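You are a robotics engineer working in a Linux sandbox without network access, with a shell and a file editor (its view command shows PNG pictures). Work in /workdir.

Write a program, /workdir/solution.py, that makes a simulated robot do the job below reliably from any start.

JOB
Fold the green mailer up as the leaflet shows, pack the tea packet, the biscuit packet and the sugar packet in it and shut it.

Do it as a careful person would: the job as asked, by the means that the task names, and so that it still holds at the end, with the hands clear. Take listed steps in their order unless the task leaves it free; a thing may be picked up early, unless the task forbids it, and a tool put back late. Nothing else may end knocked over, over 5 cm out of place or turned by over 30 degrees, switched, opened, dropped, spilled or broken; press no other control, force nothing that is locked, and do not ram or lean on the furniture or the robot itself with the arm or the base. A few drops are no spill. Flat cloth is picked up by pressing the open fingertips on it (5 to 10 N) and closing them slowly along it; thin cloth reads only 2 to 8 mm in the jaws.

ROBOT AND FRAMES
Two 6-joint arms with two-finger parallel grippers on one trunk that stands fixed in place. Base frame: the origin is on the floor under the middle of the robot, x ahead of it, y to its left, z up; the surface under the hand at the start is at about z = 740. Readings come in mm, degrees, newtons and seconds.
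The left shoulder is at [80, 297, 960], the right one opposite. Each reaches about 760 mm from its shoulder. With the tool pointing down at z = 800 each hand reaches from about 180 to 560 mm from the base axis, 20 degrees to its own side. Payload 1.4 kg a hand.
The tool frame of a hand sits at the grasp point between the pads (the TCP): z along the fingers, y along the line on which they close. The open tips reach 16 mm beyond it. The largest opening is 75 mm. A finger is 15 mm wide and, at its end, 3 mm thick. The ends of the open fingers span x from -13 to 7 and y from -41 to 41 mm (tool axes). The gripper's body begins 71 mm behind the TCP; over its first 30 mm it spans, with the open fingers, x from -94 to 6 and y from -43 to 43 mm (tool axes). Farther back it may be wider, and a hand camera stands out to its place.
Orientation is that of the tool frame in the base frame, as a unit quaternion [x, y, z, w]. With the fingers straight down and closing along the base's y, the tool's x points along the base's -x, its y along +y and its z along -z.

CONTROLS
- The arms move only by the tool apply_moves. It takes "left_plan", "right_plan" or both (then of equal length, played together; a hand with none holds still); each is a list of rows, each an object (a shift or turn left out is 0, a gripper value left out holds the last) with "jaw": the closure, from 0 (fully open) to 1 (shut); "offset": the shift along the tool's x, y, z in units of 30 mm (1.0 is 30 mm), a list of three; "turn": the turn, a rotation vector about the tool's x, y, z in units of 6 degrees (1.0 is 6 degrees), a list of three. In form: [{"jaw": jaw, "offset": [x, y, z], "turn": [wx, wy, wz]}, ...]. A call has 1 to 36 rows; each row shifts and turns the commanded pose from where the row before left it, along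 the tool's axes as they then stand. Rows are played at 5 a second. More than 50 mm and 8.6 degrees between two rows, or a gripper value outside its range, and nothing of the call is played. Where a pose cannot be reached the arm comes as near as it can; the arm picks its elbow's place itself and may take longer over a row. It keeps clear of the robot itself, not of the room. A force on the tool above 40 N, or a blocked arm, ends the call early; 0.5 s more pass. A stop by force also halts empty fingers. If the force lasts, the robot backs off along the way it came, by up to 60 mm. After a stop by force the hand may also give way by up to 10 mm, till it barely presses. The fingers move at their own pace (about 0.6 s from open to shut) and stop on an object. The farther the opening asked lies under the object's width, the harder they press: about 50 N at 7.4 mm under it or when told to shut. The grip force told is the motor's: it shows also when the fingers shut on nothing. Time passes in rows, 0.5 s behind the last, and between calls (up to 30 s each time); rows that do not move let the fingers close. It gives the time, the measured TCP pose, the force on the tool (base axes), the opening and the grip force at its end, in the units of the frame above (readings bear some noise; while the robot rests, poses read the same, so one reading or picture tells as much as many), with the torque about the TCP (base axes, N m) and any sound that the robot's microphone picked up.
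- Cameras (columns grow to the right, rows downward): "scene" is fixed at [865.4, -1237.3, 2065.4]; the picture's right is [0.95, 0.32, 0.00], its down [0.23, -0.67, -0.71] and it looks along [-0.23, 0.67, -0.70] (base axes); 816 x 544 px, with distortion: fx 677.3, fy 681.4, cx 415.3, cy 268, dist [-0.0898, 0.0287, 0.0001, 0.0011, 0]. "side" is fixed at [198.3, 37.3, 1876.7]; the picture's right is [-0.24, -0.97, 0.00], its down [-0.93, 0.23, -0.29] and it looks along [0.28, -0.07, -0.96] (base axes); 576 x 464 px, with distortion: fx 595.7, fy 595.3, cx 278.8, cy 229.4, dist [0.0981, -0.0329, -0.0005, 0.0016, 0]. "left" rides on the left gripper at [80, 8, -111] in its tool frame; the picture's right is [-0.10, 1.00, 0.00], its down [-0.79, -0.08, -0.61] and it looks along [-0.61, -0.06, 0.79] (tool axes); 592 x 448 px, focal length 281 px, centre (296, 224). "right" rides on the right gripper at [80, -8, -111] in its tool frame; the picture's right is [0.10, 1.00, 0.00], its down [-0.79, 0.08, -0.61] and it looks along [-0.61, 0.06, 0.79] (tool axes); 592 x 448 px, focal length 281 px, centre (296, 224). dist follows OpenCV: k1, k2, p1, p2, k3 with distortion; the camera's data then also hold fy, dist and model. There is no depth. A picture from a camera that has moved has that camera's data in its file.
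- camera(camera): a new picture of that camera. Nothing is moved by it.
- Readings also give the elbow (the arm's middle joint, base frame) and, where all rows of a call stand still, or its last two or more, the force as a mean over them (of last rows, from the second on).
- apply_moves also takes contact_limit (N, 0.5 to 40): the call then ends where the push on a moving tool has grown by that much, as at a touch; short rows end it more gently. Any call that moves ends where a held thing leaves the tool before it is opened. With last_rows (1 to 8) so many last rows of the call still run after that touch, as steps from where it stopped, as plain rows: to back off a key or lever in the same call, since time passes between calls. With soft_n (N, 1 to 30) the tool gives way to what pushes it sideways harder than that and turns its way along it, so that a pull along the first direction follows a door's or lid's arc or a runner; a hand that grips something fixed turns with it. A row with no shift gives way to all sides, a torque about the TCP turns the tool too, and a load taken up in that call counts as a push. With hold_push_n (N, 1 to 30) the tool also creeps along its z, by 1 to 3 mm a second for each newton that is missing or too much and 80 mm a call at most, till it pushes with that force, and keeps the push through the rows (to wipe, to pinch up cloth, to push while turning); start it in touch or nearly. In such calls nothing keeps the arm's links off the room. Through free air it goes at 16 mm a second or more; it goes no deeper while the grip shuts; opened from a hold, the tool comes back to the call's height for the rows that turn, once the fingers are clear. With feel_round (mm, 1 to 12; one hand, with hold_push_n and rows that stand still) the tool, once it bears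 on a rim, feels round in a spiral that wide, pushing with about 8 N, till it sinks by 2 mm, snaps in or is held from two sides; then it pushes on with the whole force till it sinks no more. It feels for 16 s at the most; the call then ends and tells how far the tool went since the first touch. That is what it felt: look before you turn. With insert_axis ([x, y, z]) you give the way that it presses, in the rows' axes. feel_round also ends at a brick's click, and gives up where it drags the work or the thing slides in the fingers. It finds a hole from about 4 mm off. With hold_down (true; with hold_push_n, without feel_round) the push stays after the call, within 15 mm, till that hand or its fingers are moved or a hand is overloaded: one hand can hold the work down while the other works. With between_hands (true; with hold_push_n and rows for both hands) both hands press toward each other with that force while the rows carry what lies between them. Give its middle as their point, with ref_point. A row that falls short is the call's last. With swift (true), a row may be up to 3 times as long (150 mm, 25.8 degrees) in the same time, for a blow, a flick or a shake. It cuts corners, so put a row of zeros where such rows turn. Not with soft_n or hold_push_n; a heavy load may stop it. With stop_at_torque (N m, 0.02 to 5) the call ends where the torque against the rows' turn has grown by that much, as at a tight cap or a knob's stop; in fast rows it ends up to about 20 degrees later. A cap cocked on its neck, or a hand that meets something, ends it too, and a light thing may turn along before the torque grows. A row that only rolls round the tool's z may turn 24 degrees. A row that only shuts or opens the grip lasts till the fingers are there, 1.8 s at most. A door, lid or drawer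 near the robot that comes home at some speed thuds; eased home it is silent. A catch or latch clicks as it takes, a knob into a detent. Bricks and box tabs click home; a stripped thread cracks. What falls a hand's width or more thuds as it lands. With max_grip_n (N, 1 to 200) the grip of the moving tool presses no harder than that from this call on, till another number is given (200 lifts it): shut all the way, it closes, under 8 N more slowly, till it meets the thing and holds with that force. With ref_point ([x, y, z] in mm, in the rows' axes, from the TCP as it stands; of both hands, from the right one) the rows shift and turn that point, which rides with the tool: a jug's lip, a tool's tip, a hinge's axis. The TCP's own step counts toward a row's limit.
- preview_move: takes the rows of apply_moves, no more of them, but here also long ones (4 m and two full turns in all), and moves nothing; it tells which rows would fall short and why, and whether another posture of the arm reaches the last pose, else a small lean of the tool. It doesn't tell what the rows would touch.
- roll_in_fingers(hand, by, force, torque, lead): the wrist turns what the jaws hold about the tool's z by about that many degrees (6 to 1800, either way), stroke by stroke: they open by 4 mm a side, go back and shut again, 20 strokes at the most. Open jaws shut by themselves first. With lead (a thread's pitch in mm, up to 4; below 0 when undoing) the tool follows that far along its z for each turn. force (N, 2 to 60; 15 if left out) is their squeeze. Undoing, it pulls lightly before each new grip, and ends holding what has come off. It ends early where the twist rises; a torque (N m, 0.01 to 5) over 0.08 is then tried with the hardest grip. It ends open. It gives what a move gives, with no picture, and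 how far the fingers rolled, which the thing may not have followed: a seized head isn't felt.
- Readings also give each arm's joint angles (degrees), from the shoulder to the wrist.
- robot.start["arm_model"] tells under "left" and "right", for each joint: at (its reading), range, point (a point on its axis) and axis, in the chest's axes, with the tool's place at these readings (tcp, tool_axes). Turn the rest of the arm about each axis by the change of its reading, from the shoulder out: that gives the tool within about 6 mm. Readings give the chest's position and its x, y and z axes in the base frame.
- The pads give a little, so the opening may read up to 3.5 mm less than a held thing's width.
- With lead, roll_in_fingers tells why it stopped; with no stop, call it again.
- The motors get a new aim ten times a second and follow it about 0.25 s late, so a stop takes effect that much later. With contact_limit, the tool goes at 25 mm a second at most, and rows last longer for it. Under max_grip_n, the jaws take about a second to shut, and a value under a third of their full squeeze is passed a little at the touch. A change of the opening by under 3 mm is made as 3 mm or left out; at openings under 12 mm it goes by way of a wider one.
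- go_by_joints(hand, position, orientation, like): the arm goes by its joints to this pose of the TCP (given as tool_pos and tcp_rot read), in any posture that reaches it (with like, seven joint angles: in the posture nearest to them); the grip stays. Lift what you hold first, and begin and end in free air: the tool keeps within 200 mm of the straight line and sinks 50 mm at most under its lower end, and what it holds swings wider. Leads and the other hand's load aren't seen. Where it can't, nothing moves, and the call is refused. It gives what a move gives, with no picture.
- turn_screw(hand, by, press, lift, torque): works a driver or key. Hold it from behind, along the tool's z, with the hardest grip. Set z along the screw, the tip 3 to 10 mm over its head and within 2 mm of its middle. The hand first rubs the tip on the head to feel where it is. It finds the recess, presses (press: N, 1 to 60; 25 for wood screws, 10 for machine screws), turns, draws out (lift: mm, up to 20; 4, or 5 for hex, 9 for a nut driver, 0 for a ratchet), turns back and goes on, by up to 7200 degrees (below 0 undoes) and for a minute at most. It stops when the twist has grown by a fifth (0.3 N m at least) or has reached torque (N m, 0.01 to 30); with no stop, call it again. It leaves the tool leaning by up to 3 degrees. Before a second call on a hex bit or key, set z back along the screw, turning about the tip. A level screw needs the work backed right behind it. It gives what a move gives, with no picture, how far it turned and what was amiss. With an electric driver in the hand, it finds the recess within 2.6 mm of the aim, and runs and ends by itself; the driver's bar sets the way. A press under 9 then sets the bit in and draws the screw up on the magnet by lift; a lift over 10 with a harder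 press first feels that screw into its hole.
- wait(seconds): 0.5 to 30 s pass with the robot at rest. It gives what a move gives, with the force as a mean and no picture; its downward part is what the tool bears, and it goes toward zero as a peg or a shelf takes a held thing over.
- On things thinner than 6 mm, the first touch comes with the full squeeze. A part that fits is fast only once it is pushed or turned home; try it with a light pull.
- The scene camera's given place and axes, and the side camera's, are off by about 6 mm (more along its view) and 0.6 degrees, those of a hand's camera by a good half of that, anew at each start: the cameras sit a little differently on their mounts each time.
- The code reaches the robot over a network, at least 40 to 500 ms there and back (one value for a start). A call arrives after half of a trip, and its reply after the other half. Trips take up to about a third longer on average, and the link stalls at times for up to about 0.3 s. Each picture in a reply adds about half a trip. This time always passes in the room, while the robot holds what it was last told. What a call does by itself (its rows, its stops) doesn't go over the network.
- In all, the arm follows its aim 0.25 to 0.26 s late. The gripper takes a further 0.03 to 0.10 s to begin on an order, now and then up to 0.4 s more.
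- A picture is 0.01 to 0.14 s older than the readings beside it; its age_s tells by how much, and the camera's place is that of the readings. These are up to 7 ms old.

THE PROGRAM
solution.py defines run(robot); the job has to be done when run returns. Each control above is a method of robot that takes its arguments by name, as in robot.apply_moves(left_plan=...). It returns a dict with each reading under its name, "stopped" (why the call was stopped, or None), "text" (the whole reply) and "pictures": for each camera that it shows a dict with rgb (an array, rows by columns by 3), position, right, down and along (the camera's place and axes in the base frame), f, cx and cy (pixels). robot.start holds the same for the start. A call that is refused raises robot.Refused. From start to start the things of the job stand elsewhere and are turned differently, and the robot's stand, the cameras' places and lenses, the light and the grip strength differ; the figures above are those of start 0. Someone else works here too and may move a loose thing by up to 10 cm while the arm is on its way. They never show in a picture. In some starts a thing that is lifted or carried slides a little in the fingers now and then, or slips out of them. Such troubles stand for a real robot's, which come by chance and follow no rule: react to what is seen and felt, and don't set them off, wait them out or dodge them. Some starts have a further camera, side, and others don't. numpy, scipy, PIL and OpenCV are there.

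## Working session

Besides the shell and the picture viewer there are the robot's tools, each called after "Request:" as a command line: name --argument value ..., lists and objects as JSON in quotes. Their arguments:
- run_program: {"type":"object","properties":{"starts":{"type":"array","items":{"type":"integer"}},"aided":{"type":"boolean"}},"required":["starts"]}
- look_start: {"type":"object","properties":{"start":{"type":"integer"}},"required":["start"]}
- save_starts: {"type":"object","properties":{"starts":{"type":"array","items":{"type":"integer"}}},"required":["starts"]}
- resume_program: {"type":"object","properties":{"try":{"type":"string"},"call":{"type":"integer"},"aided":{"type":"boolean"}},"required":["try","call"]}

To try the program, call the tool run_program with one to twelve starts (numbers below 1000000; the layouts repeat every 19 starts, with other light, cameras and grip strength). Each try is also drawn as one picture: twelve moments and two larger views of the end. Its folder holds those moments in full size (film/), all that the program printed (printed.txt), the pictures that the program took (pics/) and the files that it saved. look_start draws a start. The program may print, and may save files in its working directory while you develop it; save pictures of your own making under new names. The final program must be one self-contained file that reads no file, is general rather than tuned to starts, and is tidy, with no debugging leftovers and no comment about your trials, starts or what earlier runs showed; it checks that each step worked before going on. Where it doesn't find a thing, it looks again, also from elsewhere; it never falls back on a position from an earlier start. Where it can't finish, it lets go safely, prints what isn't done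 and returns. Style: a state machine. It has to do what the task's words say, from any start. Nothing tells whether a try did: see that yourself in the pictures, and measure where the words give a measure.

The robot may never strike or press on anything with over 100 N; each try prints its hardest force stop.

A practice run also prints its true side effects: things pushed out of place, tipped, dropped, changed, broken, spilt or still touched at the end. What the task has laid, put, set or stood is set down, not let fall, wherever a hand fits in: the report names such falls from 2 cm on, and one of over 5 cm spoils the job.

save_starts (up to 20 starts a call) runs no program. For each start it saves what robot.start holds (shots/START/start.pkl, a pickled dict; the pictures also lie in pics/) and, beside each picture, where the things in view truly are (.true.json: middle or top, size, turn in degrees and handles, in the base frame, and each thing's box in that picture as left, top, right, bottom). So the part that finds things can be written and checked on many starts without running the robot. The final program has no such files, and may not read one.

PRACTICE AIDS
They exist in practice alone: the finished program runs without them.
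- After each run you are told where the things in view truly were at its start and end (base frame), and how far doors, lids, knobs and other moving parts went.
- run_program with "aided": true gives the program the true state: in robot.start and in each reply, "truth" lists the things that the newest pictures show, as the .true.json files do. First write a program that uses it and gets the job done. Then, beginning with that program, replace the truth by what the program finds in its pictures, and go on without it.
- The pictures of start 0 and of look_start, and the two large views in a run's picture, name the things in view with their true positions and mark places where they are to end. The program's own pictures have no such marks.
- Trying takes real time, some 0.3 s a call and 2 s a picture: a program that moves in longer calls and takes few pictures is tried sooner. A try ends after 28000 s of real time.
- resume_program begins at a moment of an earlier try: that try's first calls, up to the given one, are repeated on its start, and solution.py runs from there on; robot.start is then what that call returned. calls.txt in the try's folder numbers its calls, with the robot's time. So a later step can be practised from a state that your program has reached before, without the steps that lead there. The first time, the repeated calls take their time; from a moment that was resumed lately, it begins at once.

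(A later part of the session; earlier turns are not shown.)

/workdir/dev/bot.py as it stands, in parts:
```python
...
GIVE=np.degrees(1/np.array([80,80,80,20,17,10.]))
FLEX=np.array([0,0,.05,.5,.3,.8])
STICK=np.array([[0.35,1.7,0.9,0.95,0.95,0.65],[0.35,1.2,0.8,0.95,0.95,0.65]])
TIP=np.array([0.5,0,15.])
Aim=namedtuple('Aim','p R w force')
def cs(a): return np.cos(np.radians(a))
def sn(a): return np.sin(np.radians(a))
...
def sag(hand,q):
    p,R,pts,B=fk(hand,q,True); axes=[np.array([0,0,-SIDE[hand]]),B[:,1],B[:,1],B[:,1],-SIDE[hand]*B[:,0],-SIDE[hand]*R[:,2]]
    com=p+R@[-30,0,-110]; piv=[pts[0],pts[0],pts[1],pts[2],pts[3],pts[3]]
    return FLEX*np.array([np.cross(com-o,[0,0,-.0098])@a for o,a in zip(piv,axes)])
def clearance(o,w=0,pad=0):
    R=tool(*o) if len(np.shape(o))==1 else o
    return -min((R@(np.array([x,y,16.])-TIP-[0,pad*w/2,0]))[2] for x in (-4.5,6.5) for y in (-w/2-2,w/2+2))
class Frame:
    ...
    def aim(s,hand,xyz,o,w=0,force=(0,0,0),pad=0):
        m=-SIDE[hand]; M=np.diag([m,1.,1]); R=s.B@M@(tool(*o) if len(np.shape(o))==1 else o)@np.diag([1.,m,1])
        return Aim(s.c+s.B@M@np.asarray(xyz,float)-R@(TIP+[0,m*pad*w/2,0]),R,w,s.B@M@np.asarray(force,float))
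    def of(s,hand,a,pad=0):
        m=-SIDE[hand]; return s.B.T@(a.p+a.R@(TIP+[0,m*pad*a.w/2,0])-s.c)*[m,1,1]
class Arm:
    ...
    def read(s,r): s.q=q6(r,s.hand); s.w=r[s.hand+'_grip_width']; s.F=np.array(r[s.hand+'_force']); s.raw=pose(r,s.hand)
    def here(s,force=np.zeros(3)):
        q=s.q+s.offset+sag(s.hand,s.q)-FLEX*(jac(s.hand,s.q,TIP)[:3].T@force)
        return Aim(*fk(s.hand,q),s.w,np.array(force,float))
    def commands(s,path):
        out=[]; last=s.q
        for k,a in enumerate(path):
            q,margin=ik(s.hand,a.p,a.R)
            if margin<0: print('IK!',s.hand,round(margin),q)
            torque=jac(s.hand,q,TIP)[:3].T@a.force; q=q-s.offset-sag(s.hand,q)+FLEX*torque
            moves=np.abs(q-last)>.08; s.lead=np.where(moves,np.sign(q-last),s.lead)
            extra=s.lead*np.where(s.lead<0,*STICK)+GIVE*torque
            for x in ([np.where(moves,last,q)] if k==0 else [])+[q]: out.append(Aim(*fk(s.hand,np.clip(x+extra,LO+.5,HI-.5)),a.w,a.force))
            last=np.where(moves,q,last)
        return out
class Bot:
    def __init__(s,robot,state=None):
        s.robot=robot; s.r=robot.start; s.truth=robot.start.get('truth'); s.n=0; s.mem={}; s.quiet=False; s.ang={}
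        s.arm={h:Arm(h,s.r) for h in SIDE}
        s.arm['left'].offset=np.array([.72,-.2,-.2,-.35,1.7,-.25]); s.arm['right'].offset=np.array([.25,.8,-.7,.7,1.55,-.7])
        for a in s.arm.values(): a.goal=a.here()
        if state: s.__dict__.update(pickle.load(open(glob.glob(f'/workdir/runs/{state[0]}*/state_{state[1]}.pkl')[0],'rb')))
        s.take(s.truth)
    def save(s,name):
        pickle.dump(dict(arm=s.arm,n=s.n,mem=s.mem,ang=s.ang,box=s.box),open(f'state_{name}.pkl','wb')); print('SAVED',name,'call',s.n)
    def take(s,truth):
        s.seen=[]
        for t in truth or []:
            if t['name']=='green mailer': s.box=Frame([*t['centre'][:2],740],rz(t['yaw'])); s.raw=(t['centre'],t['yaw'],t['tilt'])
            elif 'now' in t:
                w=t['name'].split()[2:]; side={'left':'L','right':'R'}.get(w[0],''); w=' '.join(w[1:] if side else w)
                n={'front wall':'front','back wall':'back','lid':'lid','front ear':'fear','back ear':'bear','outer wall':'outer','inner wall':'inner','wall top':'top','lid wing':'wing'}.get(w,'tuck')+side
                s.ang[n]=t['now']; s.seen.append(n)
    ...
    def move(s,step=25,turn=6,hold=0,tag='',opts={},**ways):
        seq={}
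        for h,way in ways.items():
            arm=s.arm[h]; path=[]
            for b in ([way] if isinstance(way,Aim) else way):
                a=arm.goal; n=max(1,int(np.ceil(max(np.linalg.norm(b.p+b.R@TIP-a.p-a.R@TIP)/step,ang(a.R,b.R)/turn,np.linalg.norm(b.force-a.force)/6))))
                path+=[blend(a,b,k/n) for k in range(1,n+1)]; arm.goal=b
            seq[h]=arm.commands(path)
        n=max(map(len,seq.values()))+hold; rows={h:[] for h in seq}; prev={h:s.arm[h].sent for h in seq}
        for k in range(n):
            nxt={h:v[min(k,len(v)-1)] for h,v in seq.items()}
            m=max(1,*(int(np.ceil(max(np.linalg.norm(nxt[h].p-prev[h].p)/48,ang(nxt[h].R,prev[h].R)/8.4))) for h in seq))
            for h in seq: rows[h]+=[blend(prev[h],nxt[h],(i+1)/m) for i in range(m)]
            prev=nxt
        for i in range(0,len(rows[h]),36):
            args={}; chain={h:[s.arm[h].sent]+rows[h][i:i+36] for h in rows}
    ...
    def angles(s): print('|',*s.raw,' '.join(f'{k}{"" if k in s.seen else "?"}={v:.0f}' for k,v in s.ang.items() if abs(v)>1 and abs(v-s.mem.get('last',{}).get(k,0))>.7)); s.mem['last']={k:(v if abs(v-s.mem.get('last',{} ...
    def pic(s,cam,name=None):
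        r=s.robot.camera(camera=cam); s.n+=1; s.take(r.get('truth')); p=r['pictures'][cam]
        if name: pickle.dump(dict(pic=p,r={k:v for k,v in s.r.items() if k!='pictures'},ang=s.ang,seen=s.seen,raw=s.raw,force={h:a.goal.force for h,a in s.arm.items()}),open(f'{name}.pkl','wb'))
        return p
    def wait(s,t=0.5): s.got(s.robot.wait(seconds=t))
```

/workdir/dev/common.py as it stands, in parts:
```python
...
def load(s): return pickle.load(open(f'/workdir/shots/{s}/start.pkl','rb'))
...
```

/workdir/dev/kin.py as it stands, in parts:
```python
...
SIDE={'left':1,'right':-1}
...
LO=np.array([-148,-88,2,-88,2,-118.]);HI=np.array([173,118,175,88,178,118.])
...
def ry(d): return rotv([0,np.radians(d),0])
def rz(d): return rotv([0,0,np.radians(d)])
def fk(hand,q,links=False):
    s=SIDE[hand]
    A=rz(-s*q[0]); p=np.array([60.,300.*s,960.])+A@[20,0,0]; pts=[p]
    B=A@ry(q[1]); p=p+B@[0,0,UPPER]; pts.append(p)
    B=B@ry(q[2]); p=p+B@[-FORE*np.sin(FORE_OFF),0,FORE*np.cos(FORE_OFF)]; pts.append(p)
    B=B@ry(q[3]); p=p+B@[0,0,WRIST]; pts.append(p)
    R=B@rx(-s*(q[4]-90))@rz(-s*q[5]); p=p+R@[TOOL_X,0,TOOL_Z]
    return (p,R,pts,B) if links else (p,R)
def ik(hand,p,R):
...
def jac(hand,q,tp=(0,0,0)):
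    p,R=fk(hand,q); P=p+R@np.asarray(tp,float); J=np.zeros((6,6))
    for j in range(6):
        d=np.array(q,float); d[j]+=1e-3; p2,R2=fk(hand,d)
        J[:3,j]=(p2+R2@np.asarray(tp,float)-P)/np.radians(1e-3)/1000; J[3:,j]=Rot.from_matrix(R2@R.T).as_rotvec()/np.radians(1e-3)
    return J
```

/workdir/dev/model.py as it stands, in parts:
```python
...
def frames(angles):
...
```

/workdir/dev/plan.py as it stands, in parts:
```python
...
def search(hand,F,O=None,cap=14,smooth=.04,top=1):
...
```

View /workdir/tmp/a.png

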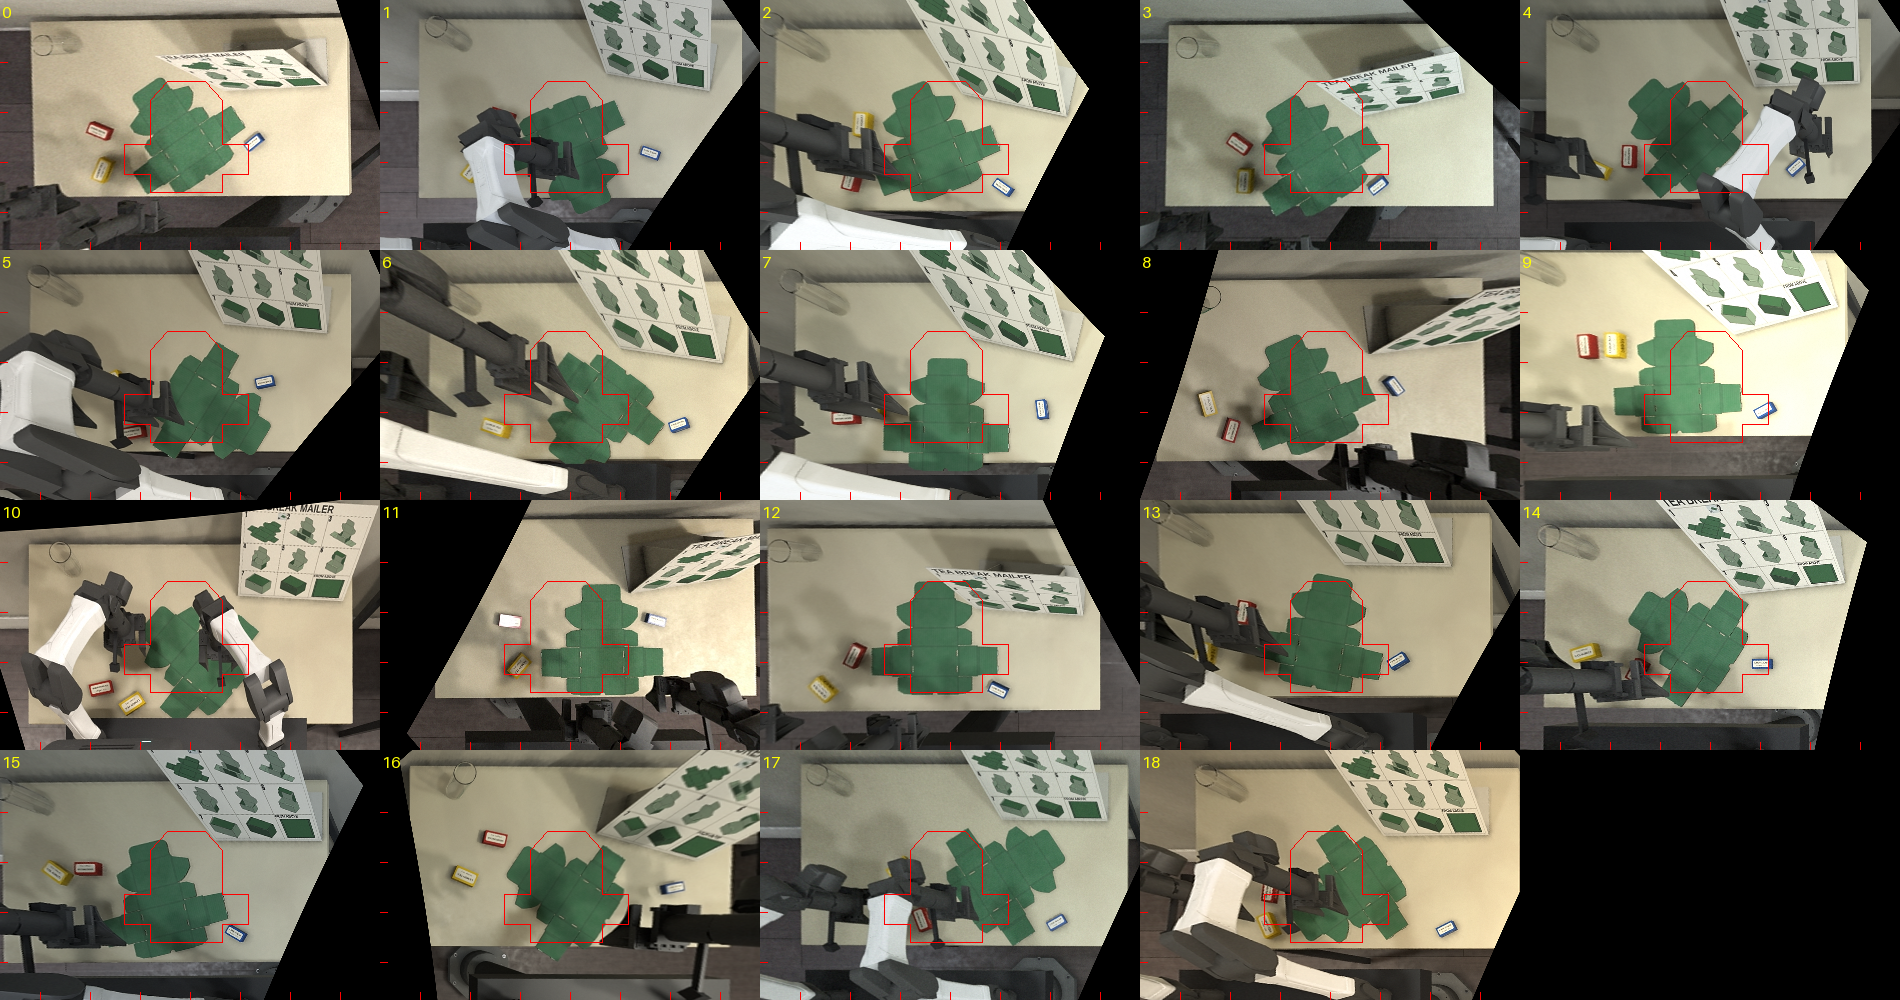

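```bash
cd /workdir; python3 - <<'EOF'
s=open('dev/bot.py').read()
old=s[s.index("    def commands(s,path):"):s.index("class Bot:")]
new='''    def plan(s,a):
        q,margin=ik(s.hand,a.p,a.R)
        if margin<0: print('IK!',s.hand,round(margin),q)
        torque=jac(s.hand,q,TIP)[:3].T@a.force
        return q-s.offset-sag(s.hand,q)+FLEX*torque,torque
    def commands(s,start,path):
        out=[]; last,load=s.plan(start)
        if not start.force.any(): last=s.q
        for k,a in enumerate(path):
            q,torque=s.plan(a); change=q-last+.1*GIVE*(torque-load)
            moves=np.abs(change)>.08; s.lead=np.where(moves,np.sign(change),s.lead)
            extra=s.lead*np.where(s.lead<0,*STICK)
            for x in ([np.where(moves,last,q)+GIVE*load] if k==0 else [])+[q+GIVE*torque]: out.append(Aim(*fk(s.hand,np.clip(x+extra,LO+.5,HI-.5)),a.w,a.force))
            last=np.where(moves,q,last); load=np.where(moves,torque,load)
        return out
'''
s=s.replace(old,new)
s=s.replace("arm=s.arm[h]; path=[]\n","arm=s.arm[h]; path=[]; start=arm.goal\n").replace("arm.commands(path)","arm.commands(start,path)")
old=s[s.index("                m=re.search(r'row (\\d+)'"):s.index("                break\n        if tag")]
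s=s.replace(old,"                for h in chain: arm=s.arm[h]; arm.sent=Aim(*arm.raw,arm.sent.w,np.zeros(3)); arm.goal=arm.here()._replace(w=arm.sent.w); arm.lead*=0\n")
s=s.replace("            elif 'now' in t:","            elif 'packet' in t['name'] and 'size' in t and 'centre' in t: s.mem[t['name'].split()[0]]=(np.array(t['centre']),t['yaw'],t['size'])\n            elif 'now' in t:")
s=s.replace("pickle.dump(dict(arm=s.arm,n=s.n,mem=s.mem,ang=s.ang,box=s.box)","pickle.dump(dict(arm=s.arm,n=s.n,mem=s.mem,ang=s.ang,box=s.box,raw=s.raw)")
open('dev/bot.py','w').write(s)
EOF
cat > dev/steps.py <<'EOF'
from bot import *
from model import frames
L,R='left','right'; H=(L,R)
OTHER={L:R,R:L}; NONE=np.zeros(3)
ROOM=Frame([0,0,740],rz(-90))
def up(p,dz): return np.array(p,float)+[0,0,dz]
def on(panel,xyz,**angles):
    Rm,t=frames(angles)[panel]; return Rm@np.array(xyz,float)+t,Rm
def go(b,h,way,**kw): return b.move(**{h:way},**kw)
def tip(b,h,pad=0,box=None): a=b.arm[h]; return (box or b.box).of(h,a.here(a.goal.force),pad)
def raised(a,dz): return a._replace(p=a.p+[0,0,dz],force=NONE)
def rise(b,hs,z=130,w=None):
    ways={}
    for h in ([hs] if isinstance(hs,str) else hs):
        g=b.arm[h].goal; dz=max(0,z-b.box.of(h,g)[2]); ways[h]=[raised(g,0),raised(g,dz)._replace(w=g.w if w is None else w)]
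    b.move(**ways,step=40)
def press(b,h,xyz,o,force,w=0,pad=0,above=40):
    box=b.box; A=lambda p,f=0:box.aim(h,p,o,w,(0,0,-f),pad); xyz=up(xyz,clearance(o,w,pad))
    go(b,h,A(up(xyz,above)),step=40,turn=8)
    go(b,h,[A(up(xyz,6)),A(up(xyz,-2))],step=12)
    go(b,h,A(xyz,force),tag='press')
def pry(b,h,edge,radius,angle=70,push=14,o=(10,0,-90),w=40):
    box=b.box; A=lambda p,f=NONE:box.aim(h,p,o,w,f,-1); x,y=edge; z=clearance(o,w,-1)
    go(b,h,A((x+10,y,30)),step=40,turn=8)
    go(b,h,[A((x+10,y,z+6)),A((x+10,y,z-3))],step=12)
    go(b,h,A((x+10,y,z),(0,0,-3))); z=tip(b,h,-1,box)[2]
    g=OTHER[h]; hold=b.arm[g].goal
    go(b,h,[A((x,y,z),(-2,0,-3))],step=5)
    b.move(**{h:A((x,y,z),(-push,0,-3)),g:hold._replace(force=hold.force+A(NONE,(push*.4,0,0)).force)}); x=tip(b,h,-1,box)[0]
    go(b,h,[A((x-radius*(1-cs(a)),y,z+radius*sn(a)),(-push*cs(a)-sn(a),0,cs(a)-push*sn(a))) for a in np.arange(3,angle+1,5)],step=5,tag='pry')
    b.move(**{h:[raised(b.arm[h].goal,0),A((x+5,y,radius+20))],g:hold},tag='off')
def grasps(h,c,yaw,w):
    out=[]
    for flip in (0,180):
        for t in range(-45,46,5):
            Rm=rz(yaw+flip)@ry(t)@np.diag([1.,-1,-1]); z=740+2+clearance(ry(t)@np.diag([1.,-1,-1]))
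            a=Aim(np.array([*c[:2],z])-Rm@TIP,Rm,w,NONE); m=min(ik(h,a.p+[0,0,dz],a.R)[1] for dz in (0,90))
            out.append((min(m,15)-abs(t)*.2,a))
    return max(out,key=lambda x:x[0])
def park(b,name,spot):
    c,yaw,size=b.mem[name]; h=L if c[1]>0 else R; m,a=grasps(h,c,yaw,75); print('grasp',m)
    go(b,h,raised(a,90),step=40,turn=8); go(b,h,[raised(a,20),a],tag='down')
    go(b,h,a._replace(w=size[1]-10),hold=4,opts={'max_grip_n':15},tag='grip'); a=b.arm[h].goal
    t=max((Aim(np.array([*spot,a.p[2]])+rz(d)@np.r_[(a.p-c)[:2],0],rz(d)@a.R,a.w,NONE) for d in (-yaw,180-yaw)),key=lambda t:ik(h,t.p,t.R)[1])
    go(b,h,[raised(a,70),raised(t,70),raised(t,10),t],step=35,turn=8,tag='set'); go(b,h,t._replace(w=75),hold=2); go(b,h,raised(t._replace(w=75),120),step=40); print(b.mem[name])
def drag(b,centre,yaw,force=9):
    c0,B0=b.box.c,b.box.B; y0=np.degrees(np.arctan2(B0[1,0],B0[0,0])); turn=np.clip((yaw-y0+180)%360-180,-60,60)
    m0=c0+B0@[0,40,0]; m1=np.array([*centre,740.])+rz(yaw)@[0,40,0]
    def A(h,u,z,f=0):
        fr=Frame(m0+(m1-m0)*u,rz(-90)); d=turn*(u-.5); m=-SIDE[h]
        return fr.aim(h,(105*cs(d),105*m*sn(d),z),(15,0,-90),0,(0,0,-f))
    b.move(**{h:A(h,0,60) for h in H},step=40,turn=8)
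    b.move(**{h:[A(h,0,10),A(h,0,1)] for h in H},step=12)
    def way(h):
        out=[A(h,0,3,force)]
        for u in np.linspace(0,1,9)[1:]:
            a=A(h,u,3,force); v=a.p-A(h,u-.05,3).p; out.append(a._replace(force=a.force+.3*force*v/max(np.linalg.norm(v),.5)))
        return out
    b.move(**{h:way(h) for h in H},step=12,tag='drag'); rise(b,H,60); b.angles()
EOF
cat > solution.py <<'EOF'
import sys; sys.path.insert(0,'/workdir/dev')
from steps import *
def run(robot):
    b=Bot(robot); b.pic('side'); b.pic(L)
    park(b,'sugar',(400,-400)); park(b,'biscuit',(480,440))
    drag(b,(440,60),-60); drag(b,(412,15),-90); b.save('a')
    press(b,L,(40,-95,3),(30,0,-90),22)
    pry(b,R,(144,-92),54)
    rise(b,L,40); press(b,L,(10,6,3),(30,0,-90),24); b.save('b')
    A=lambda p,o,f=(0,0,0):b.box.aim(R,p,o,0,f)
    o=(60,-10,-90)
    go(b,R,[A((170,-108,40),o),A((160,-108,3),o)],tag='low')
    for x,y in ((130,-110),(110,-112),(95,-113),(80,-114),(72,-114)):
        go(b,R,A((x,y,1),o,(-3 if x<100 else 0,0,0)),step=8,tag='in')
    b.pic(R,'r2'); b.pic('scene','s2'); b.save('c')
EOF
```

```text
(no output)
```

Request:
run_program --starts '[12]' --aided true

```text
start 12: the program ran to its end; ended at 76 s after 44 calls; force stops 0; side effects: tp box is still touched; tp box right front ear is still touched; tp sugar is still touched; picture: runs/023_start12/film.png
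truly, at the start (base frame, mm): green mailer middle [408.0, 50.0, 741.0], turned -90.0 degrees; tea packet middle [303.0, 476.0, 748.0], turned 45.0 degrees; green mailer inside top [412.0, 50.0, 743.0], turned -90.0 degrees; biscuit packet middle [433.0, 354.0, 748.0], turned -27.0 degrees; sugar packet middle [297.0, -202.0, 748.0], turned -116.0 degrees; green mailer right front ear middle [314.0, -67.0, 741.0], turned to -0.0 degrees (shut 90.0, open 0.0); green mailer front wall middle [313.0, 49.0, 741.0], turned to -0.0 degrees (shut 90.0, open 0.0); green mailer right outer wall middle [408.0, -80.0, 741.0], turned to -0.0 degrees (shut 90.0, open 0.0); green mailer left inner wall middle [407.0, 259.0, 741.0], turned to 0.0 degrees (shut 90.0, open 0.0); green mailer right wall top middle [408.0, -120.0, 741.0], turned to 0.0 degrees (shut 90.0, open 0.0); green mailer left wall top middle [407.0, 220.0, 741.0], turned to 0.0 degrees (shut 90.0, open 0.0); green mailer left front ear middle [313.0, 166.0, 741.0], turned to -0.0 degrees (shut 90.0, open 0.0); green mailer right inner wall middle [408.0, -159.0, 741.0], turned to 0.0 degrees (shut 90.0, open 0.0); green mailer left outer wall middle [407.0, 180.0, 741.0], turned to -0.0 degrees (shut 90.0, open 0.0); green mailer right back ear middle [502.0, -66.0, 741.0], turned to 0.0 degrees (shut 90.0, open 0.0); green mailer back wall middle [503.0, 50.0, 741.0], turned to -0.0 degrees (shut 90.0, open 0.0)
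truly, at the end (base frame, mm): green mailer middle [409.0, 27.0, 741.0], turned -88.0 degrees; tea packet middle [303.0, 476.0, 748.0], turned 45.0 degrees; green mailer inside top [413.0, 27.0, 743.0], turned -88.0 degrees; biscuit packet middle [472.0, 436.0, 748.0], turned 1.0 degrees; sugar packet middle [275.0, -117.0, 754.0], turned -118.0 degrees; green mailer right front ear middle [324.0, -84.0, 768.0], turned to 44.2 degrees (shut 90.0, open 0.0); green mailer back wall middle [505.0, 30.0, 742.0], turned to 0.0 degrees (shut 90.0, open 0.0); green mailer front wall middle [315.0, 24.0, 750.0], turned to 13.2 degrees (shut 90.0, open 0.0); green mailer left outer wall middle [405.0, 157.0, 742.0], turned to 0.0 degrees (shut 90.0, open 0.0); green mailer right outer wall middle [413.0, -103.0, 742.0], turned to 0.1 degrees (shut 90.0, open 0.0); green mailer right wall top middle [415.0, -143.0, 742.0], turned to 0.1 degrees (shut 90.0, open 0.0); green mailer left back ear middle [500.0, 146.0, 742.0], turned to 0.2 degrees (shut 90.0, open 0.0); green mailer left front ear middle [313.0, 141.0, 750.0], turned to 0.0 degrees (shut 90.0, open 0.0); green mailer left wall top middle [404.0, 197.0, 742.0], turned to -0.0 degrees (shut 90.0, open 0.0); green mailer right inner wall middle [416.0, -182.0, 742.0], turned to -0.0 degrees (shut 90.0, open 0.0); green mailer right back ear middle [507.0, -86.0, 742.0], turned to 0.1 degrees (shut 90.0, open 0.0)
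truly, parts that move: green mailer right front ear turns from 90 (shut) to 0 (open) degrees: -0 at the start, -0 to 44.6 on the way, 44.2 at the end; green mailer front wall turns from 90 (shut) to 0 (open) degrees: -0 at the start, -0 to 13.2 on the way, 13.2 at the end; green mailer right outer wall turns from 90 (shut) to 0 (open) degrees: -0 at the start, -0 to 0.1 on the way, 0.1 at the end; green mailer left inner wall turns from 90 (shut) to 0 (open) degrees: 0 at the start, 0 to 0 on the way, -0 at the end; green mailer right wall top turns from 90 (shut) to 0 (open) degrees: 0 at the start, 0 to 0.2 on the way, 0.1 at the end; green mailer left wall top turns from 90 (shut) to 0 (open) degrees: 0 at the start, 0 to 0.1 on the way, -0 at the end; green mailer left front ear turns from 90 (shut) to 0 (open) degrees: -0 at the start, -0 to 0.1 on the way, 0 at the end; green mailer right inner wall turns from 90 (shut) to 0 (open) degrees: 0 at the start, 0 to 0 on the way, -0 at the end
.4] e[ 1.7 -7.  -0.6] F[-1.2  0.3  0.6] w75 | [408.0, 50.0, 741.0] -90.0 0 
5 grip r at[ 252.8 -110.2    4.8] e[0.8 0.8 1.8] F[-1.   0.7 -2.1] w52 | [408.0, 50.0, 741.0] -90.0 0 
6 set r at[448.5 -13.1   2.2] e[-1.5 -5.1 -0.8] F[ 0.7 -0.1  0.9] w28 | [408.0, 50.0, 741.0] -90.0 0 
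(array([ 297., -202.,  748.]), -116.0, [72.0, 38.0, 16.0])
grasp 15.0
10 down l at[302.9  20.3   2.6] e[-1.1 -4.7 -0.4] F[-1.7 -0.2  4.9] w75 | [408.0, 50.0, 741.0] -90.0 0 
11 grip l at[303.4  24.7   2.8] e[-0.6 -0.3 -0.2] F[-1.2  2.7  0.6] w50 | [408.0, 50.0, 741.0] -90.0 0 
12 set l at[388.3  64.9   3.7] e[-1.7 -7.1  0.7] F[-0.1 -1.1  2.6] w48 | [408.0, 50.0, 741.0] -90.0 0 
(array([472., 436., 748.]), 1.0, [88.0, 48.0, 16.0])
17 drag l at[105.5  64.4   4.7] e[-6.8  6.   1.7] F[-3.3  4.4  7. ] w0 17 drag r at[98.1 19.3 -0.9] e[  1.1 -20.8  -3.9] F[ 0.3 -7.1  7.9] w0 | [431.0, 56.0, 741.0] -70.0 0 
IK! right -4 [25.5 77.7 25.2 70.6 76.5 26.2]
IK! right -16 [25.5 80.1 13.8 79.5 76.5 26.2]
| [434.0, 56.0, 742.0] -68.0 0 
IK! right -16 [25.5 80.1 13.8 79.5 76.5 26.2]
21 drag l at[97.9 60.2  4.4] e[ 12.8 -10.7   1.4] F[ 5.5 -4.4  8.4] w0 21 drag r at[109.9  11.2   0.3] e[-4.8  5.1 -2.7] F[-2.   5.7  8.2] w0 | [412.0, 25.0, 741.0] -83.0 0 
| [412.0, 24.0, 742.0] -84.0 0 
SAVED a call 22
25 press l at[  46.3 -100.5    3.2] e[ 1.5 -5.6 -1.7] F[ 2.8  0.8 25.3] w0 | [413.0, 21.0, 742.0] -83.0 0 
31 pry r at[108.  -95.2  38.9] e[ 18.3  -3.2 -13.5] F[6.4 0.5 2.6] w40 | [413.0, 21.0, 742.0] -83.0 0 fearR=42
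32 off r at[129.9 -88.7  77.5] e[1.5 3.3 0. ] F[-1.6  3.  -1. ] w40 32 off l at[ 46.6 -99.8   3.2] e[ 1.9 -4.9 -1.6] F[ 1.8  0.5 24.3] w0 | [413.0, 21.0, 742.0] -83.0 0 fearR=17
36 press l at[10.7 -0.5  2.7] e[ 0.6 -5.5 -2.1] F[ 1.8 -0.4 25. ] w0 | [414.0, 21.0, 741.0] -83.0 0 
SAVED b call 36
37 low r at[ 160.1 -113.6    6.5] e[ 0.1 -5.6  3.5] F[-0.5 -0.4  2.8] w0 | [414.0, 21.0, 741.0] -83.0 0 
38 in r at[ 130.7 -112.     7.4] e[ 0.7 -2.   6.4] F[ 2.5  1.1 -0.2] w0 | [414.0, 21.0, 741.0] -83.0 0 fearR=25
39 in r at[ 110.6 -113.5    7.6] e[ 0.6 -1.5  6.6] F[ 4.   1.2 -0.3] w0 | [414.0, 21.0, 741.0] -83.0 0 fearR=38
40 in r at[  97.8 -115.2    6.4] e[ 2.8 -2.2  5.4] F[ 7.8 -0.4  5. ] w0 | [414.0, 21.0, 741.0] -83.0 0 fearR=42 front=7
41 in r at[  93.4 -112.1    6.4] e[ 7.3 -2.7  5.4] F[11.6 -0.6  6.6] w0 | [412.0, 23.0, 741.0] -85.0 0 fearR=43 front=11
42 in r at[  90.  -113.3    5.9] e[ 8.  -6.1  4.9] F[13.2 -0.5  7.4] w0 | [409.0, 27.0, 741.0] -88.0 0 fearR=45 front=13
SAVED c call 44
```

```bash
cd /workdir; cut -c1-230 $(ls -d runs/* | tail -1)/printed.txt | head -20
```

```text
grasp 15.0
4 down r at[ 253.7 -118.     2.4] e[ 1.7 -7.  -0.6] F[-1.2  0.3  0.6] w75 | [408.0, 50.0, 741.0] -90.0 0 
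5 grip r at[ 252.8 -110.2    4.8] e[0.8 0.8 1.8] F[-1.   0.7 -2.1] w52 | [408.0, 50.0, 741.0] -90.0 0 
6 set r at[448.5 -13.1   2.2] e[-1.5 -5.1 -0.8] F[ 0.7 -0.1  0.9] w28 | [408.0, 50.0, 741.0] -90.0 0 
(array([ 297., -202.,  748.]), -116.0, [72.0, 38.0, 16.0])
grasp 15.0
10 down l at[302.9  20.3   2.6] e[-1.1 -4.7 -0.4] F[-1.7 -0.2  4.9] w75 | [408.0, 50.0, 741.0] -90.0 0 
11 grip l at[303.4  24.7   2.8] e[-0.6 -0.3 -0.2] F[-1.2  2.7  0.6] w50 | [408.0, 50.0, 741.0] -90.0 0 
12 set l at[388.3  64.9   3.7] e[-1.7 -7.1  0.7] F[-0.1 -1.1  2.6] w48 | [408.0, 50.0, 741.0] -90.0 0 
(array([472., 436., 748.]), 1.0, [88.0, 48.0, 16.0])
17 drag l at[105.5  64.4   4.7] e[-6.8  6.   1.7] F[-3.3  4.4  7. ] w0 17 drag r at[98.1 19.3 -0.9] e[  1.1 -20.8  -3.9] F[ 0.3 -7.1  7.9] w0 | [431.0, 56.0, 741.0] -70.0 0 
IK! right -4 [25.5 77.7 25.2 70.6 76.5 26.2]
IK! right -16 [25.5 80.1 13.8 79.5 76.5 26.2]
| [434.0, 56.0, 742.0] -68.0 0 
IK! right -16 [25.5 80.1 13.8 79.5 76.5 26.2]
21 drag l at[97.9 60.2  4.4] e[ 12.8 -10.7   1.4] F[ 5.5 -4.4  8.4] w0 21 drag r at[109.9  11.2   0.3] e[-4.8  5.1 -2.7] F[-2.   5.7  8.2] w0 | [412.0, 25.0, 741.0] -83.0 0 
| [412.0, 24.0, 742.0] -84.0 0 
SAVED a call 22
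25 press l at[  46.3 -100.5    3.2] e[ 1.5 -5.6 -1.7] F[ 2.8  0.8 25.3] w0 | [413.0, 21.0, 742.0] -83.0 0 
31 pry r at[108.  -95.2  38.9] e[ 18.3  -3.2 -13.5] F[6.4 0.5 2.6] w40 | [413.0, 21.0, 742.0] -83.0 0 fearR=42
```

```bash
cd /workdir; cat > solution.py <<'EOF'
import sys; sys.path.insert(0,'/workdir/dev')
from steps import *
def run(robot):
    b=Bot(robot); rng=np.random.default_rng(1); log=[]
    def rep(tag):
        for h in H:
            a=b.arm[h]; q=a.plan(a.goal)[0]; qc=ik(h,a.sent.p,a.sent.R)[0]
            log.append((tag,h,q,a.q.copy(),qc,a.lead.copy(),b.box.of(h,a.here())-b.box.of(h,a.goal)))
    for i in range(14):
        P={h:(np.array([rng.uniform(130,230),rng.uniform(-100,60),25]),(rng.uniform(10,55),rng.uniform(-40,0),rng.choice([-90,-90,0]))) for h in H}
        P={h:(up(p,30*(o[2]==0)),o) for h,(p,o) in P.items()}
        b.move(**{h:ROOM.aim(h,p+[0,410,70],o) for h,(p,o) in P.items()},step=40,turn=8); rep('far')
        b.move(**{h:ROOM.aim(h,p+[0,410,0],o) for h,(p,o) in P.items()},step=(25,12)[i%2]); rep('down')
        b.wait(0.5); rep('wait')
        b.move(**{h:b.arm[h].goal for h in H}); rep('again')
        b.move(**{h:b.arm[h].goal for h in H}); rep('again2')
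        b.move(**{h:ROOM.aim(h,p+[-30,410,0],o) for h,(p,o) in P.items()},step=10); rep('side')
        b.move(**{h:ROOM.aim(h,p+[-30,410,70],o) for h,(p,o) in P.items()},step=30); rep('up')
    pickle.dump(log,open('log.pkl','wb'))
EOF
cat > tmp/t.py <<'EOF'
import pickle,glob,numpy as np
np.set_printoptions(precision=2,suppress=True,linewidth=200)
log=pickle.load(open(sorted(glob.glob('/workdir/runs/*'))[-1]+'/log.pkl','rb'))
for tag in ('far','down','wait','again','again2','side','up'):
    X=[l for l in log if l[0]==tag]; e=np.array([l[6] for l in X]); dq=np.array([l[3]-l[2] for l in X]); ld=np.array([l[5] for l in X])
    print(tag,'e mean',e.mean(0),'sd',e.std(0),'dq mean',dq.mean(0),'sd',dq.std(0))
for j in range(6):
    for tag in ('far','down','again','side','up'):
      X=[l for l in log if l[0]==tag]; ld=np.array([l[5][j] for l in X]); lag=np.array([l[4][j]-l[3][j] for l in X])
      print(j+1,tag,'+',np.sort(lag[ld>0]).round(1),'-',np.sort(lag[ld<0]).round(1)) if j in (1,2,3) else None
EOF
```

```text
(no output)
```

Request:
run_program --starts '[12]'

```text
start 12: the program crashed; ended at 2 s after 1 calls; force stops 0; side effects: none; picture: runs/024_start12/film.png
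truly, at the start (base frame, mm): green mailer middle [408.0, 50.0, 741.0], turned -90.0 degrees; tea packet middle [303.0, 476.0, 748.0], turned 45.0 degrees; green mailer inside top [412.0, 50.0, 743.0], turned -90.0 degrees; biscuit packet middle [433.0, 354.0, 748.0], turned -27.0 degrees; sugar packet middle [297.0, -202.0, 748.0], turned -116.0 degrees; green mailer right front ear middle [314.0, -67.0, 741.0], turned to -0.0 degrees (shut 90.0, open 0.0); green mailer front wall middle [313.0, 49.0, 741.0], turned to -0.0 degrees (shut 90.0, open 0.0); green mailer right outer wall middle [408.0, -80.0, 741.0], turned to -0.0 degrees (shut 90.0, open 0.0); green mailer left inner wall middle [407.0, 259.0, 741.0], turned to 0.0 degrees (shut 90.0, open 0.0); green mailer right wall top middle [408.0, -120.0, 741.0], turned to 0.0 degrees (shut 90.0, open 0.0); green mailer left wall top middle [407.0, 220.0, 741.0], turned to 0.0 degrees (shut 90.0, open 0.0); green mailer left front ear middle [313.0, 166.0, 741.0], turned to -0.0 degrees (shut 90.0, open 0.0); green mailer right inner wall middle [408.0, -159.0, 741.0], turned to 0.0 degrees (shut 90.0, open 0.0); green mailer left outer wall middle [407.0, 180.0, 741.0], turned to -0.0 degrees (shut 90.0, open 0.0); green mailer right back ear middle [502.0, -66.0, 741.0], turned to 0.0 degrees (shut 90.0, open 0.0); green mailer back wall middle [503.0, 50.0, 741.0], turned to -0.0 degrees (shut 90.0, open 0.0)
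truly, at the end (base frame, mm): green mailer middle [408.0, 50.0, 741.0], turned -90.0 degrees; tea packet middle [303.0, 476.0, 748.0], turned 45.0 degrees; green mailer inside top [412.0, 50.0, 743.0], turned -90.0 degrees; biscuit packet middle [433.0, 354.0, 748.0], turned -27.0 degrees; sugar packet middle [297.0, -202.0, 748.0], turned -116.0 degrees; green mailer left back ear middle [502.0, 166.0, 741.0], turned to 0.0 degrees (shut 90.0, open 0.0); green mailer right inner wall middle [408.0, -159.0, 741.0], turned to 0.0 degrees (shut 90.0, open 0.0); green mailer left outer wall middle [407.0, 180.0, 741.0], turned to -0.0 degrees (shut 90.0, open 0.0); green mailer left wall top middle [407.0, 220.0, 741.0], turned to 0.0 degrees (shut 90.0, open 0.0); green mailer right wall top middle [408.0, -120.0, 741.0], turned to 0.0 degrees (shut 90.0, open 0.0); green mailer left inner wall middle [407.0, 259.0, 741.0], turned to 0.0 degrees (shut 90.0, open 0.0); green mailer right outer wall middle [408.0, -80.0, 741.0], turned to -0.0 degrees (shut 90.0, open 0.0); green mailer right back ear middle [502.0, -66.0, 741.0], turned to 0.0 degrees (shut 90.0, open 0.0); green mailer left lid wing middle [597.0, 160.0, 741.0], turned to 0.0 degrees (shut 90.0, open 0.0); green mailer back wall middle [503.0, 50.0, 741.0], turned to -0.0 degrees (shut 90.0, open 0.0); green mailer left front ear middle [313.0, 166.0, 741.0], turned to -0.0 degrees (shut 90.0, open 0.0)
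truly, parts that move: green mailer right front ear turns from 90 (shut) to 0 (open) degrees: -0 at the start, -0 to -0 on the way, -0 at the end; green mailer front wall turns from 90 (shut) to 0 (open) degrees: -0 at the start, -0 to -0 on the way, -0 at the end; green mailer right outer wall turns from 90 (shut) to 0 (open) degrees: -0 at the start, -0 to -0 on the way, -0 at the end; green mailer left inner wall turns from 90 (shut) to 0 (open) degrees: 0 at the start, 0 to 0 on the way, 0 at the end; green mailer right wall top turns from 90 (shut) to 0 (open) degrees: 0 at the start, 0 to 0 on the way, 0 at the end; green mailer left wall top turns from 90 (shut) to 0 (open) degrees: 0 at the start, 0 to 0 on the way, 0 at the end; green mailer left front ear turns from 90 (shut) to 0 (open) degrees: -0 at the start, -0 to -0 on the way, -0 at the end; green mailer right inner wall turns from 90 (shut) to 0 (open) degrees: 0 at the start, 0 to 0 on the way, 0 at the end
Traceback (most recent call last):
  File "solution.py", line 12, in run
    b.move(**{h:ROOM.aim(h,p+[0,410,70],o) for h,(p,o) in P.items()},step=40,turn=8); rep('far')
                                                                                      ~~~^^^^^^^
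  File "solution.py", line 8, in rep
    log.append((tag,h,q,a.q.copy(),qc,a.lead.copy(),b.box.of(h,a.here())-b.box.of(h,a.goal)))
                                                    ^^^^^
AttributeError: 'Bot' object has no attribute 'box'
```

```bash
cd /workdir; python3 tmp/t.py
```

```text
Traceback (most recent call last):
  File "/workdir/tmp/t.py", line 3, in <module>
    log=pickle.load(open(sorted(glob.glob('/workdir/runs/*'))[-1]+'/log.pkl','rb'))
                    ~~~~^^^^^^^^^^^^^^^^^^^^^^^^^^^^^^^^^^^^^^^^^^^^^^^^^^^^^^^^^^
FileNotFoundError: [Errno 2] No such file or directory: '/workdir/runs/024_start12/log.pkl'
```

Request:
run_program --starts '[12]' --aided true

```text
start 12: the program ran to its end; ended at 152 s after 98 calls; force stops 0; side effects: none; picture: runs/025_start12/film.png
truly, at the start (base frame, mm): green mailer middle [408.0, 50.0, 741.0], turned -90.0 degrees; tea packet middle [303.0, 476.0, 748.0], turned 45.0 degrees; green mailer inside top [412.0, 50.0, 743.0], turned -90.0 degrees; biscuit packet middle [433.0, 354.0, 748.0], turned -27.0 degrees; sugar packet middle [297.0, -202.0, 748.0], turned -116.0 degrees; green mailer right front ear middle [314.0, -67.0, 741.0], turned to -0.0 degrees (shut 90.0, open 0.0); green mailer front wall middle [313.0, 49.0, 741.0], turned to -0.0 degrees (shut 90.0, open 0.0); green mailer right outer wall middle [408.0, -80.0, 741.0], turned to -0.0 degrees (shut 90.0, open 0.0); green mailer left inner wall middle [407.0, 259.0, 741.0], turned to 0.0 degrees (shut 90.0, open 0.0); green mailer right wall top middle [408.0, -120.0, 741.0], turned to 0.0 degrees (shut 90.0, open 0.0); green mailer left wall top middle [407.0, 220.0, 741.0], turned to 0.0 degrees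 (shut 90.0, open 0.0); green mailer left front ear middle [313.0, 166.0, 741.0], turned to -0.0 degrees (shut 90.0, open 0.0); green mailer right inner wall middle [408.0, -159.0, 741.0], turned to 0.0 degrees (shut 90.0, open 0.0); green mailer left outer wall middle [407.0, 180.0, 741.0], turned to -0.0 degrees (shut 90.0, open 0.0); green mailer right back ear middle [502.0, -66.0, 741.0], turned to 0.0 degrees (shut 90.0, open 0.0); green mailer back wall middle [503.0, 50.0, 741.0], turned to -0.0 degrees (shut 90.0, open 0.0)
truly, at the end (base frame, mm): green mailer middle [408.0, 50.0, 741.0], turned -90.0 degrees; tea packet middle [303.0, 476.0, 748.0], turned 45.0 degrees; green mailer inside top [412.0, 50.0, 743.0], turned -90.0 degrees; biscuit packet middle [433.0, 354.0, 748.0], turned -27.0 degrees; sugar packet middle [297.0, -202.0, 748.0], turned -116.0 degrees; green mailer left outer wall middle [407.0, 180.0, 741.0], turned to -0.0 degrees (shut 90.0, open 0.0); green mailer left wall top middle [407.0, 220.0, 741.0], turned to 0.0 degrees (shut 90.0, open 0.0); green mailer left back ear middle [502.0, 166.0, 741.0], turned to 0.0 degrees (shut 90.0, open 0.0); green mailer right inner wall middle [408.0, -159.0, 741.0], turned to 0.0 degrees (shut 90.0, open 0.0); green mailer left front ear middle [313.0, 166.0, 741.0], turned to -0.0 degrees (shut 90.0, open 0.0); green mailer left inner wall middle [407.0, 259.0, 741.0], turned to 0.0 degrees (shut 90.0, open 0.0); green mailer right wall top middle [408.0, -120.0, 741.0], turned to 0.0 degrees (shut 90.0, open 0.0); green mailer back wall middle [503.0, 50.0, 741.0], turned to -0.0 degrees (shut 90.0, open 0.0); green mailer right outer wall middle [408.0, -80.0, 741.0], turned to -0.0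 degrees (shut 90.0, open 0.0); green mailer front wall middle [313.0, 49.0, 741.0], turned to -0.0 degrees (shut 90.0, open 0.0); green mailer right front ear middle [314.0, -67.0, 741.0], turned to -0.0 degrees (shut 90.0, open 0.0)
truly, parts that move: green mailer right front ear turns from 90 (shut) to 0 (open) degrees: -0 at the start, -0 to -0 on the way, -0 at the end; green mailer front wall turns from 90 (shut) to 0 (open) degrees: -0 at the start, -0 to -0 on the way, -0 at the end; green mailer right outer wall turns from 90 (shut) to 0 (open) degrees: -0 at the start, -0 to -0 on the way, -0 at the end; green mailer left inner wall turns from 90 (shut) to 0 (open) degrees: 0 at the start, 0 to 0 on the way, 0 at the end; green mailer right wall top turns from 90 (shut) to 0 (open) degrees: 0 at the start, 0 to 0 on the way, 0 at the end; green mailer left wall top turns from 90 (shut) to 0 (open) degrees: 0 at the start, 0 to 0 on the way, 0 at the end; green mailer left front ear turns from 90 (shut) to 0 (open) degrees: -0 at the start, -0 to -0 on the way, -0 at the end; green mailer right inner wall turns from 90 (shut) to 0 (open) degrees: 0 at the start, 0 to 0 on the way, 0 at the end
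```

```bash
cd /workdir; python3 tmp/t.py
```

```text
far e mean [ 0.49 -0.37  0.21] sd [1.77 1.83 2.35] dq mean [-0.02 -0.16  0.05 -0.01  0.15  0.19] sd [0.2  0.44 0.36 0.55 0.44 1.07]
down e mean [ 0.76 -5.46 -1.8 ] sd [1.34 2.71 1.79] dq mean [ 0.    0.13  0.18  0.99  0.09 -0.09] sd [0.14 0.28 0.23 0.53 0.16 0.17]
wait e mean [ 0.42 -1.7  -1.53] sd [1.   1.58 1.44] dq mean [ 0.    0.14  0.18  0.01  0.09 -0.1 ] sd [0.14 0.28 0.26 0.28 0.15 0.17]
again e mean [0.06 0.13 0.47] sd [0.83 1.2  1.27] dq mean [ 0.02 -0.14  0.04  0.02  0.05 -0.01] sd [0.12 0.28 0.18 0.23 0.12 0.14]
again2 e mean [ 0.31 -0.18 -0.41] sd [0.94 1.77 1.49] dq mean [-0.01  0.05  0.02 -0.02  0.06 -0.03] sd [0.14 0.24 0.24 0.17 0.12 0.1 ]
side e mean [ 0.86 -1.17 -0.68] sd [0.8  1.62 1.52] dq mean [-0.08 -0.    0.19  0.03  0.01 -0.27] sd [0.13 0.3  0.21 0.32 0.2  0.25]
up e mean [-0.65  6.8   4.03] sd [1.11 1.72 2.43] dq mean [-0.04 -0.5  -0.13 -1.28  0.11  0.07] sd [0.17 0.41 0.33 0.47 0.15 0.21]
2 far + [0.5 0.7 0.8 0.9 1.  1.  1.2 1.2 1.2 1.3 1.3 1.3 1.4 1.4 1.7] - [-2.2 -1.7 -1.5 -1.4 -1.4 -1.3 -1.2 -1.2 -1.1 -1.  -0.8 -0.7 -0.7]
2 down + [0.5 0.6 0.6 0.8 0.8 0.8 0.8 0.9 0.9 0.9 0.9 0.9 1.  1.1 1.1 1.2 1.2 1.2 1.2 1.3 1.3 1.3 1.3 1.3 1.4 1.4 1.4 1.6] - []
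2 again + [0.9 1.1 1.1 1.1 1.2 1.2 1.2 1.3 1.3 1.3 1.3 1.4 1.4] - [-2.2 -1.8 -1.8 -1.7 -1.6 -1.5 -1.4 -1.4 -1.4 -1.4 -1.4 -1.3 -1.3 -1.  -0.8]
2 side + [0.7 0.7 0.8 0.8 0.9 1.  1.  1.  1.1 1.1 1.2 1.2 1.2 1.2 1.3 1.4 1.4 1.4 1.5 1.6] - [-1.8 -1.8 -1.7 -1.7 -1.6 -1.5 -1.1 -0.9]
2 up + [] - [-2.1 -1.8 -1.7 -1.6 -1.6 -1.5 -1.5 -1.5 -1.4 -1.4 -1.4 -1.4 -1.2 -1.2 -1.2 -1.1 -1.1 -1.1 -1.1 -1.  -1.  -1.  -0.8 -0.8 -0.8 -0.5 -0.4 -0.3]
3 far + [0.1 0.5 0.6 0.7 0.7 0.8 0.8 0.8 0.9 1.  1.1 1.1 1.2 1.3] - [-1.7 -1.6 -1.4 -1.3 -1.3 -1.2 -1.2 -0.8 -0.8 -0.7 -0.7 -0.6 -0.6 -0.4]
3 down + [0.2 0.2 0.2 0.3 0.3 0.4 0.5 0.5 0.5 0.6 0.6 0.6 0.6 0.6 0.6 0.7 0.7 0.7 0.7 0.8 0.8 0.8 0.8 0.9 0.9 1.  1. ] - [-0.7]
3 again + [0.5 0.5 0.7 0.7 0.8 0.8 0.8 0.8 0.9] - [-1.5 -1.4 -1.1 -1.  -1.  -1.  -0.9 -0.9 -0.9 -0.9 -0.9 -0.8 -0.8 -0.8 -0.8 -0.8 -0.7 -0.6 -0.6]
3 side + [0.1 0.3 0.4 0.5 0.5 0.5 0.5 0.7 0.7 0.7 0.7 0.7 0.8 1. ] - [-1.3 -1.3 -1.3 -1.2 -1.2 -1.1 -1.1 -1.1 -1.  -1.  -0.9 -0.9 -0.8 -0.5]
3 up + [] - [-1.5 -1.2 -1.2 -1.1 -1.1 -1.1 -1.  -1.  -0.9 -0.9 -0.9 -0.9 -0.8 -0.8 -0.8 -0.8 -0.8 -0.7 -0.7 -0.6 -0.6 -0.5 -0.4 -0.4 -0.3 -0.3 -0.3 -0. ]
4 far + [0.4 0.5 0.8 0.9 1.  1.  1.1 1.1 1.2 1.2 1.2 1.5 1.8 2.5] - [-2.3 -1.7 -1.6 -1.6 -1.5 -1.3 -1.1 -1.  -1.  -0.9 -0.8 -0.5 -0.5 -0.4]
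4 down + [] - [-3.  -2.9 -2.8 -2.7 -2.5 -2.5 -2.4 -2.4 -2.4 -2.3 -2.2 -2.  -1.8 -1.8 -1.7 -1.7 -1.7 -1.6 -1.6 -1.6 -1.5 -1.5 -1.5 -1.4 -1.4 -1.3 -1.2 -1.1]
4 again + [0.6 0.6 0.6 0.6 0.8 1.  1.  1.1 1.1 1.2] - [-1.3 -1.2 -1.2 -1.2 -1.1 -1.1 -1.  -1.  -1.  -0.9 -0.9 -0.8 -0.8 -0.7 -0.7 -0.7 -0.6 -0.6]
4 side + [0.7 1.1] - [-1.8 -1.6 -1.5 -1.3 -1.2 -1.2 -1.2 -1.1 -1.1 -1.1 -1.  -0.9 -0.9 -0.9 -0.9 -0.9 -0.9 -0.9 -0.9 -0.8 -0.6 -0.6 -0.6 -0.6 -0.6 -0.3]
4 up + [1.2 1.6 1.6 1.7 1.8 1.8 1.9 1.9 1.9 2.  2.  2.  2.1 2.1 2.3 2.3 2.4 2.4 2.4 2.5 2.5 2.6 2.6 2.6 2.8 2.9 3.1 3.2] - []
```

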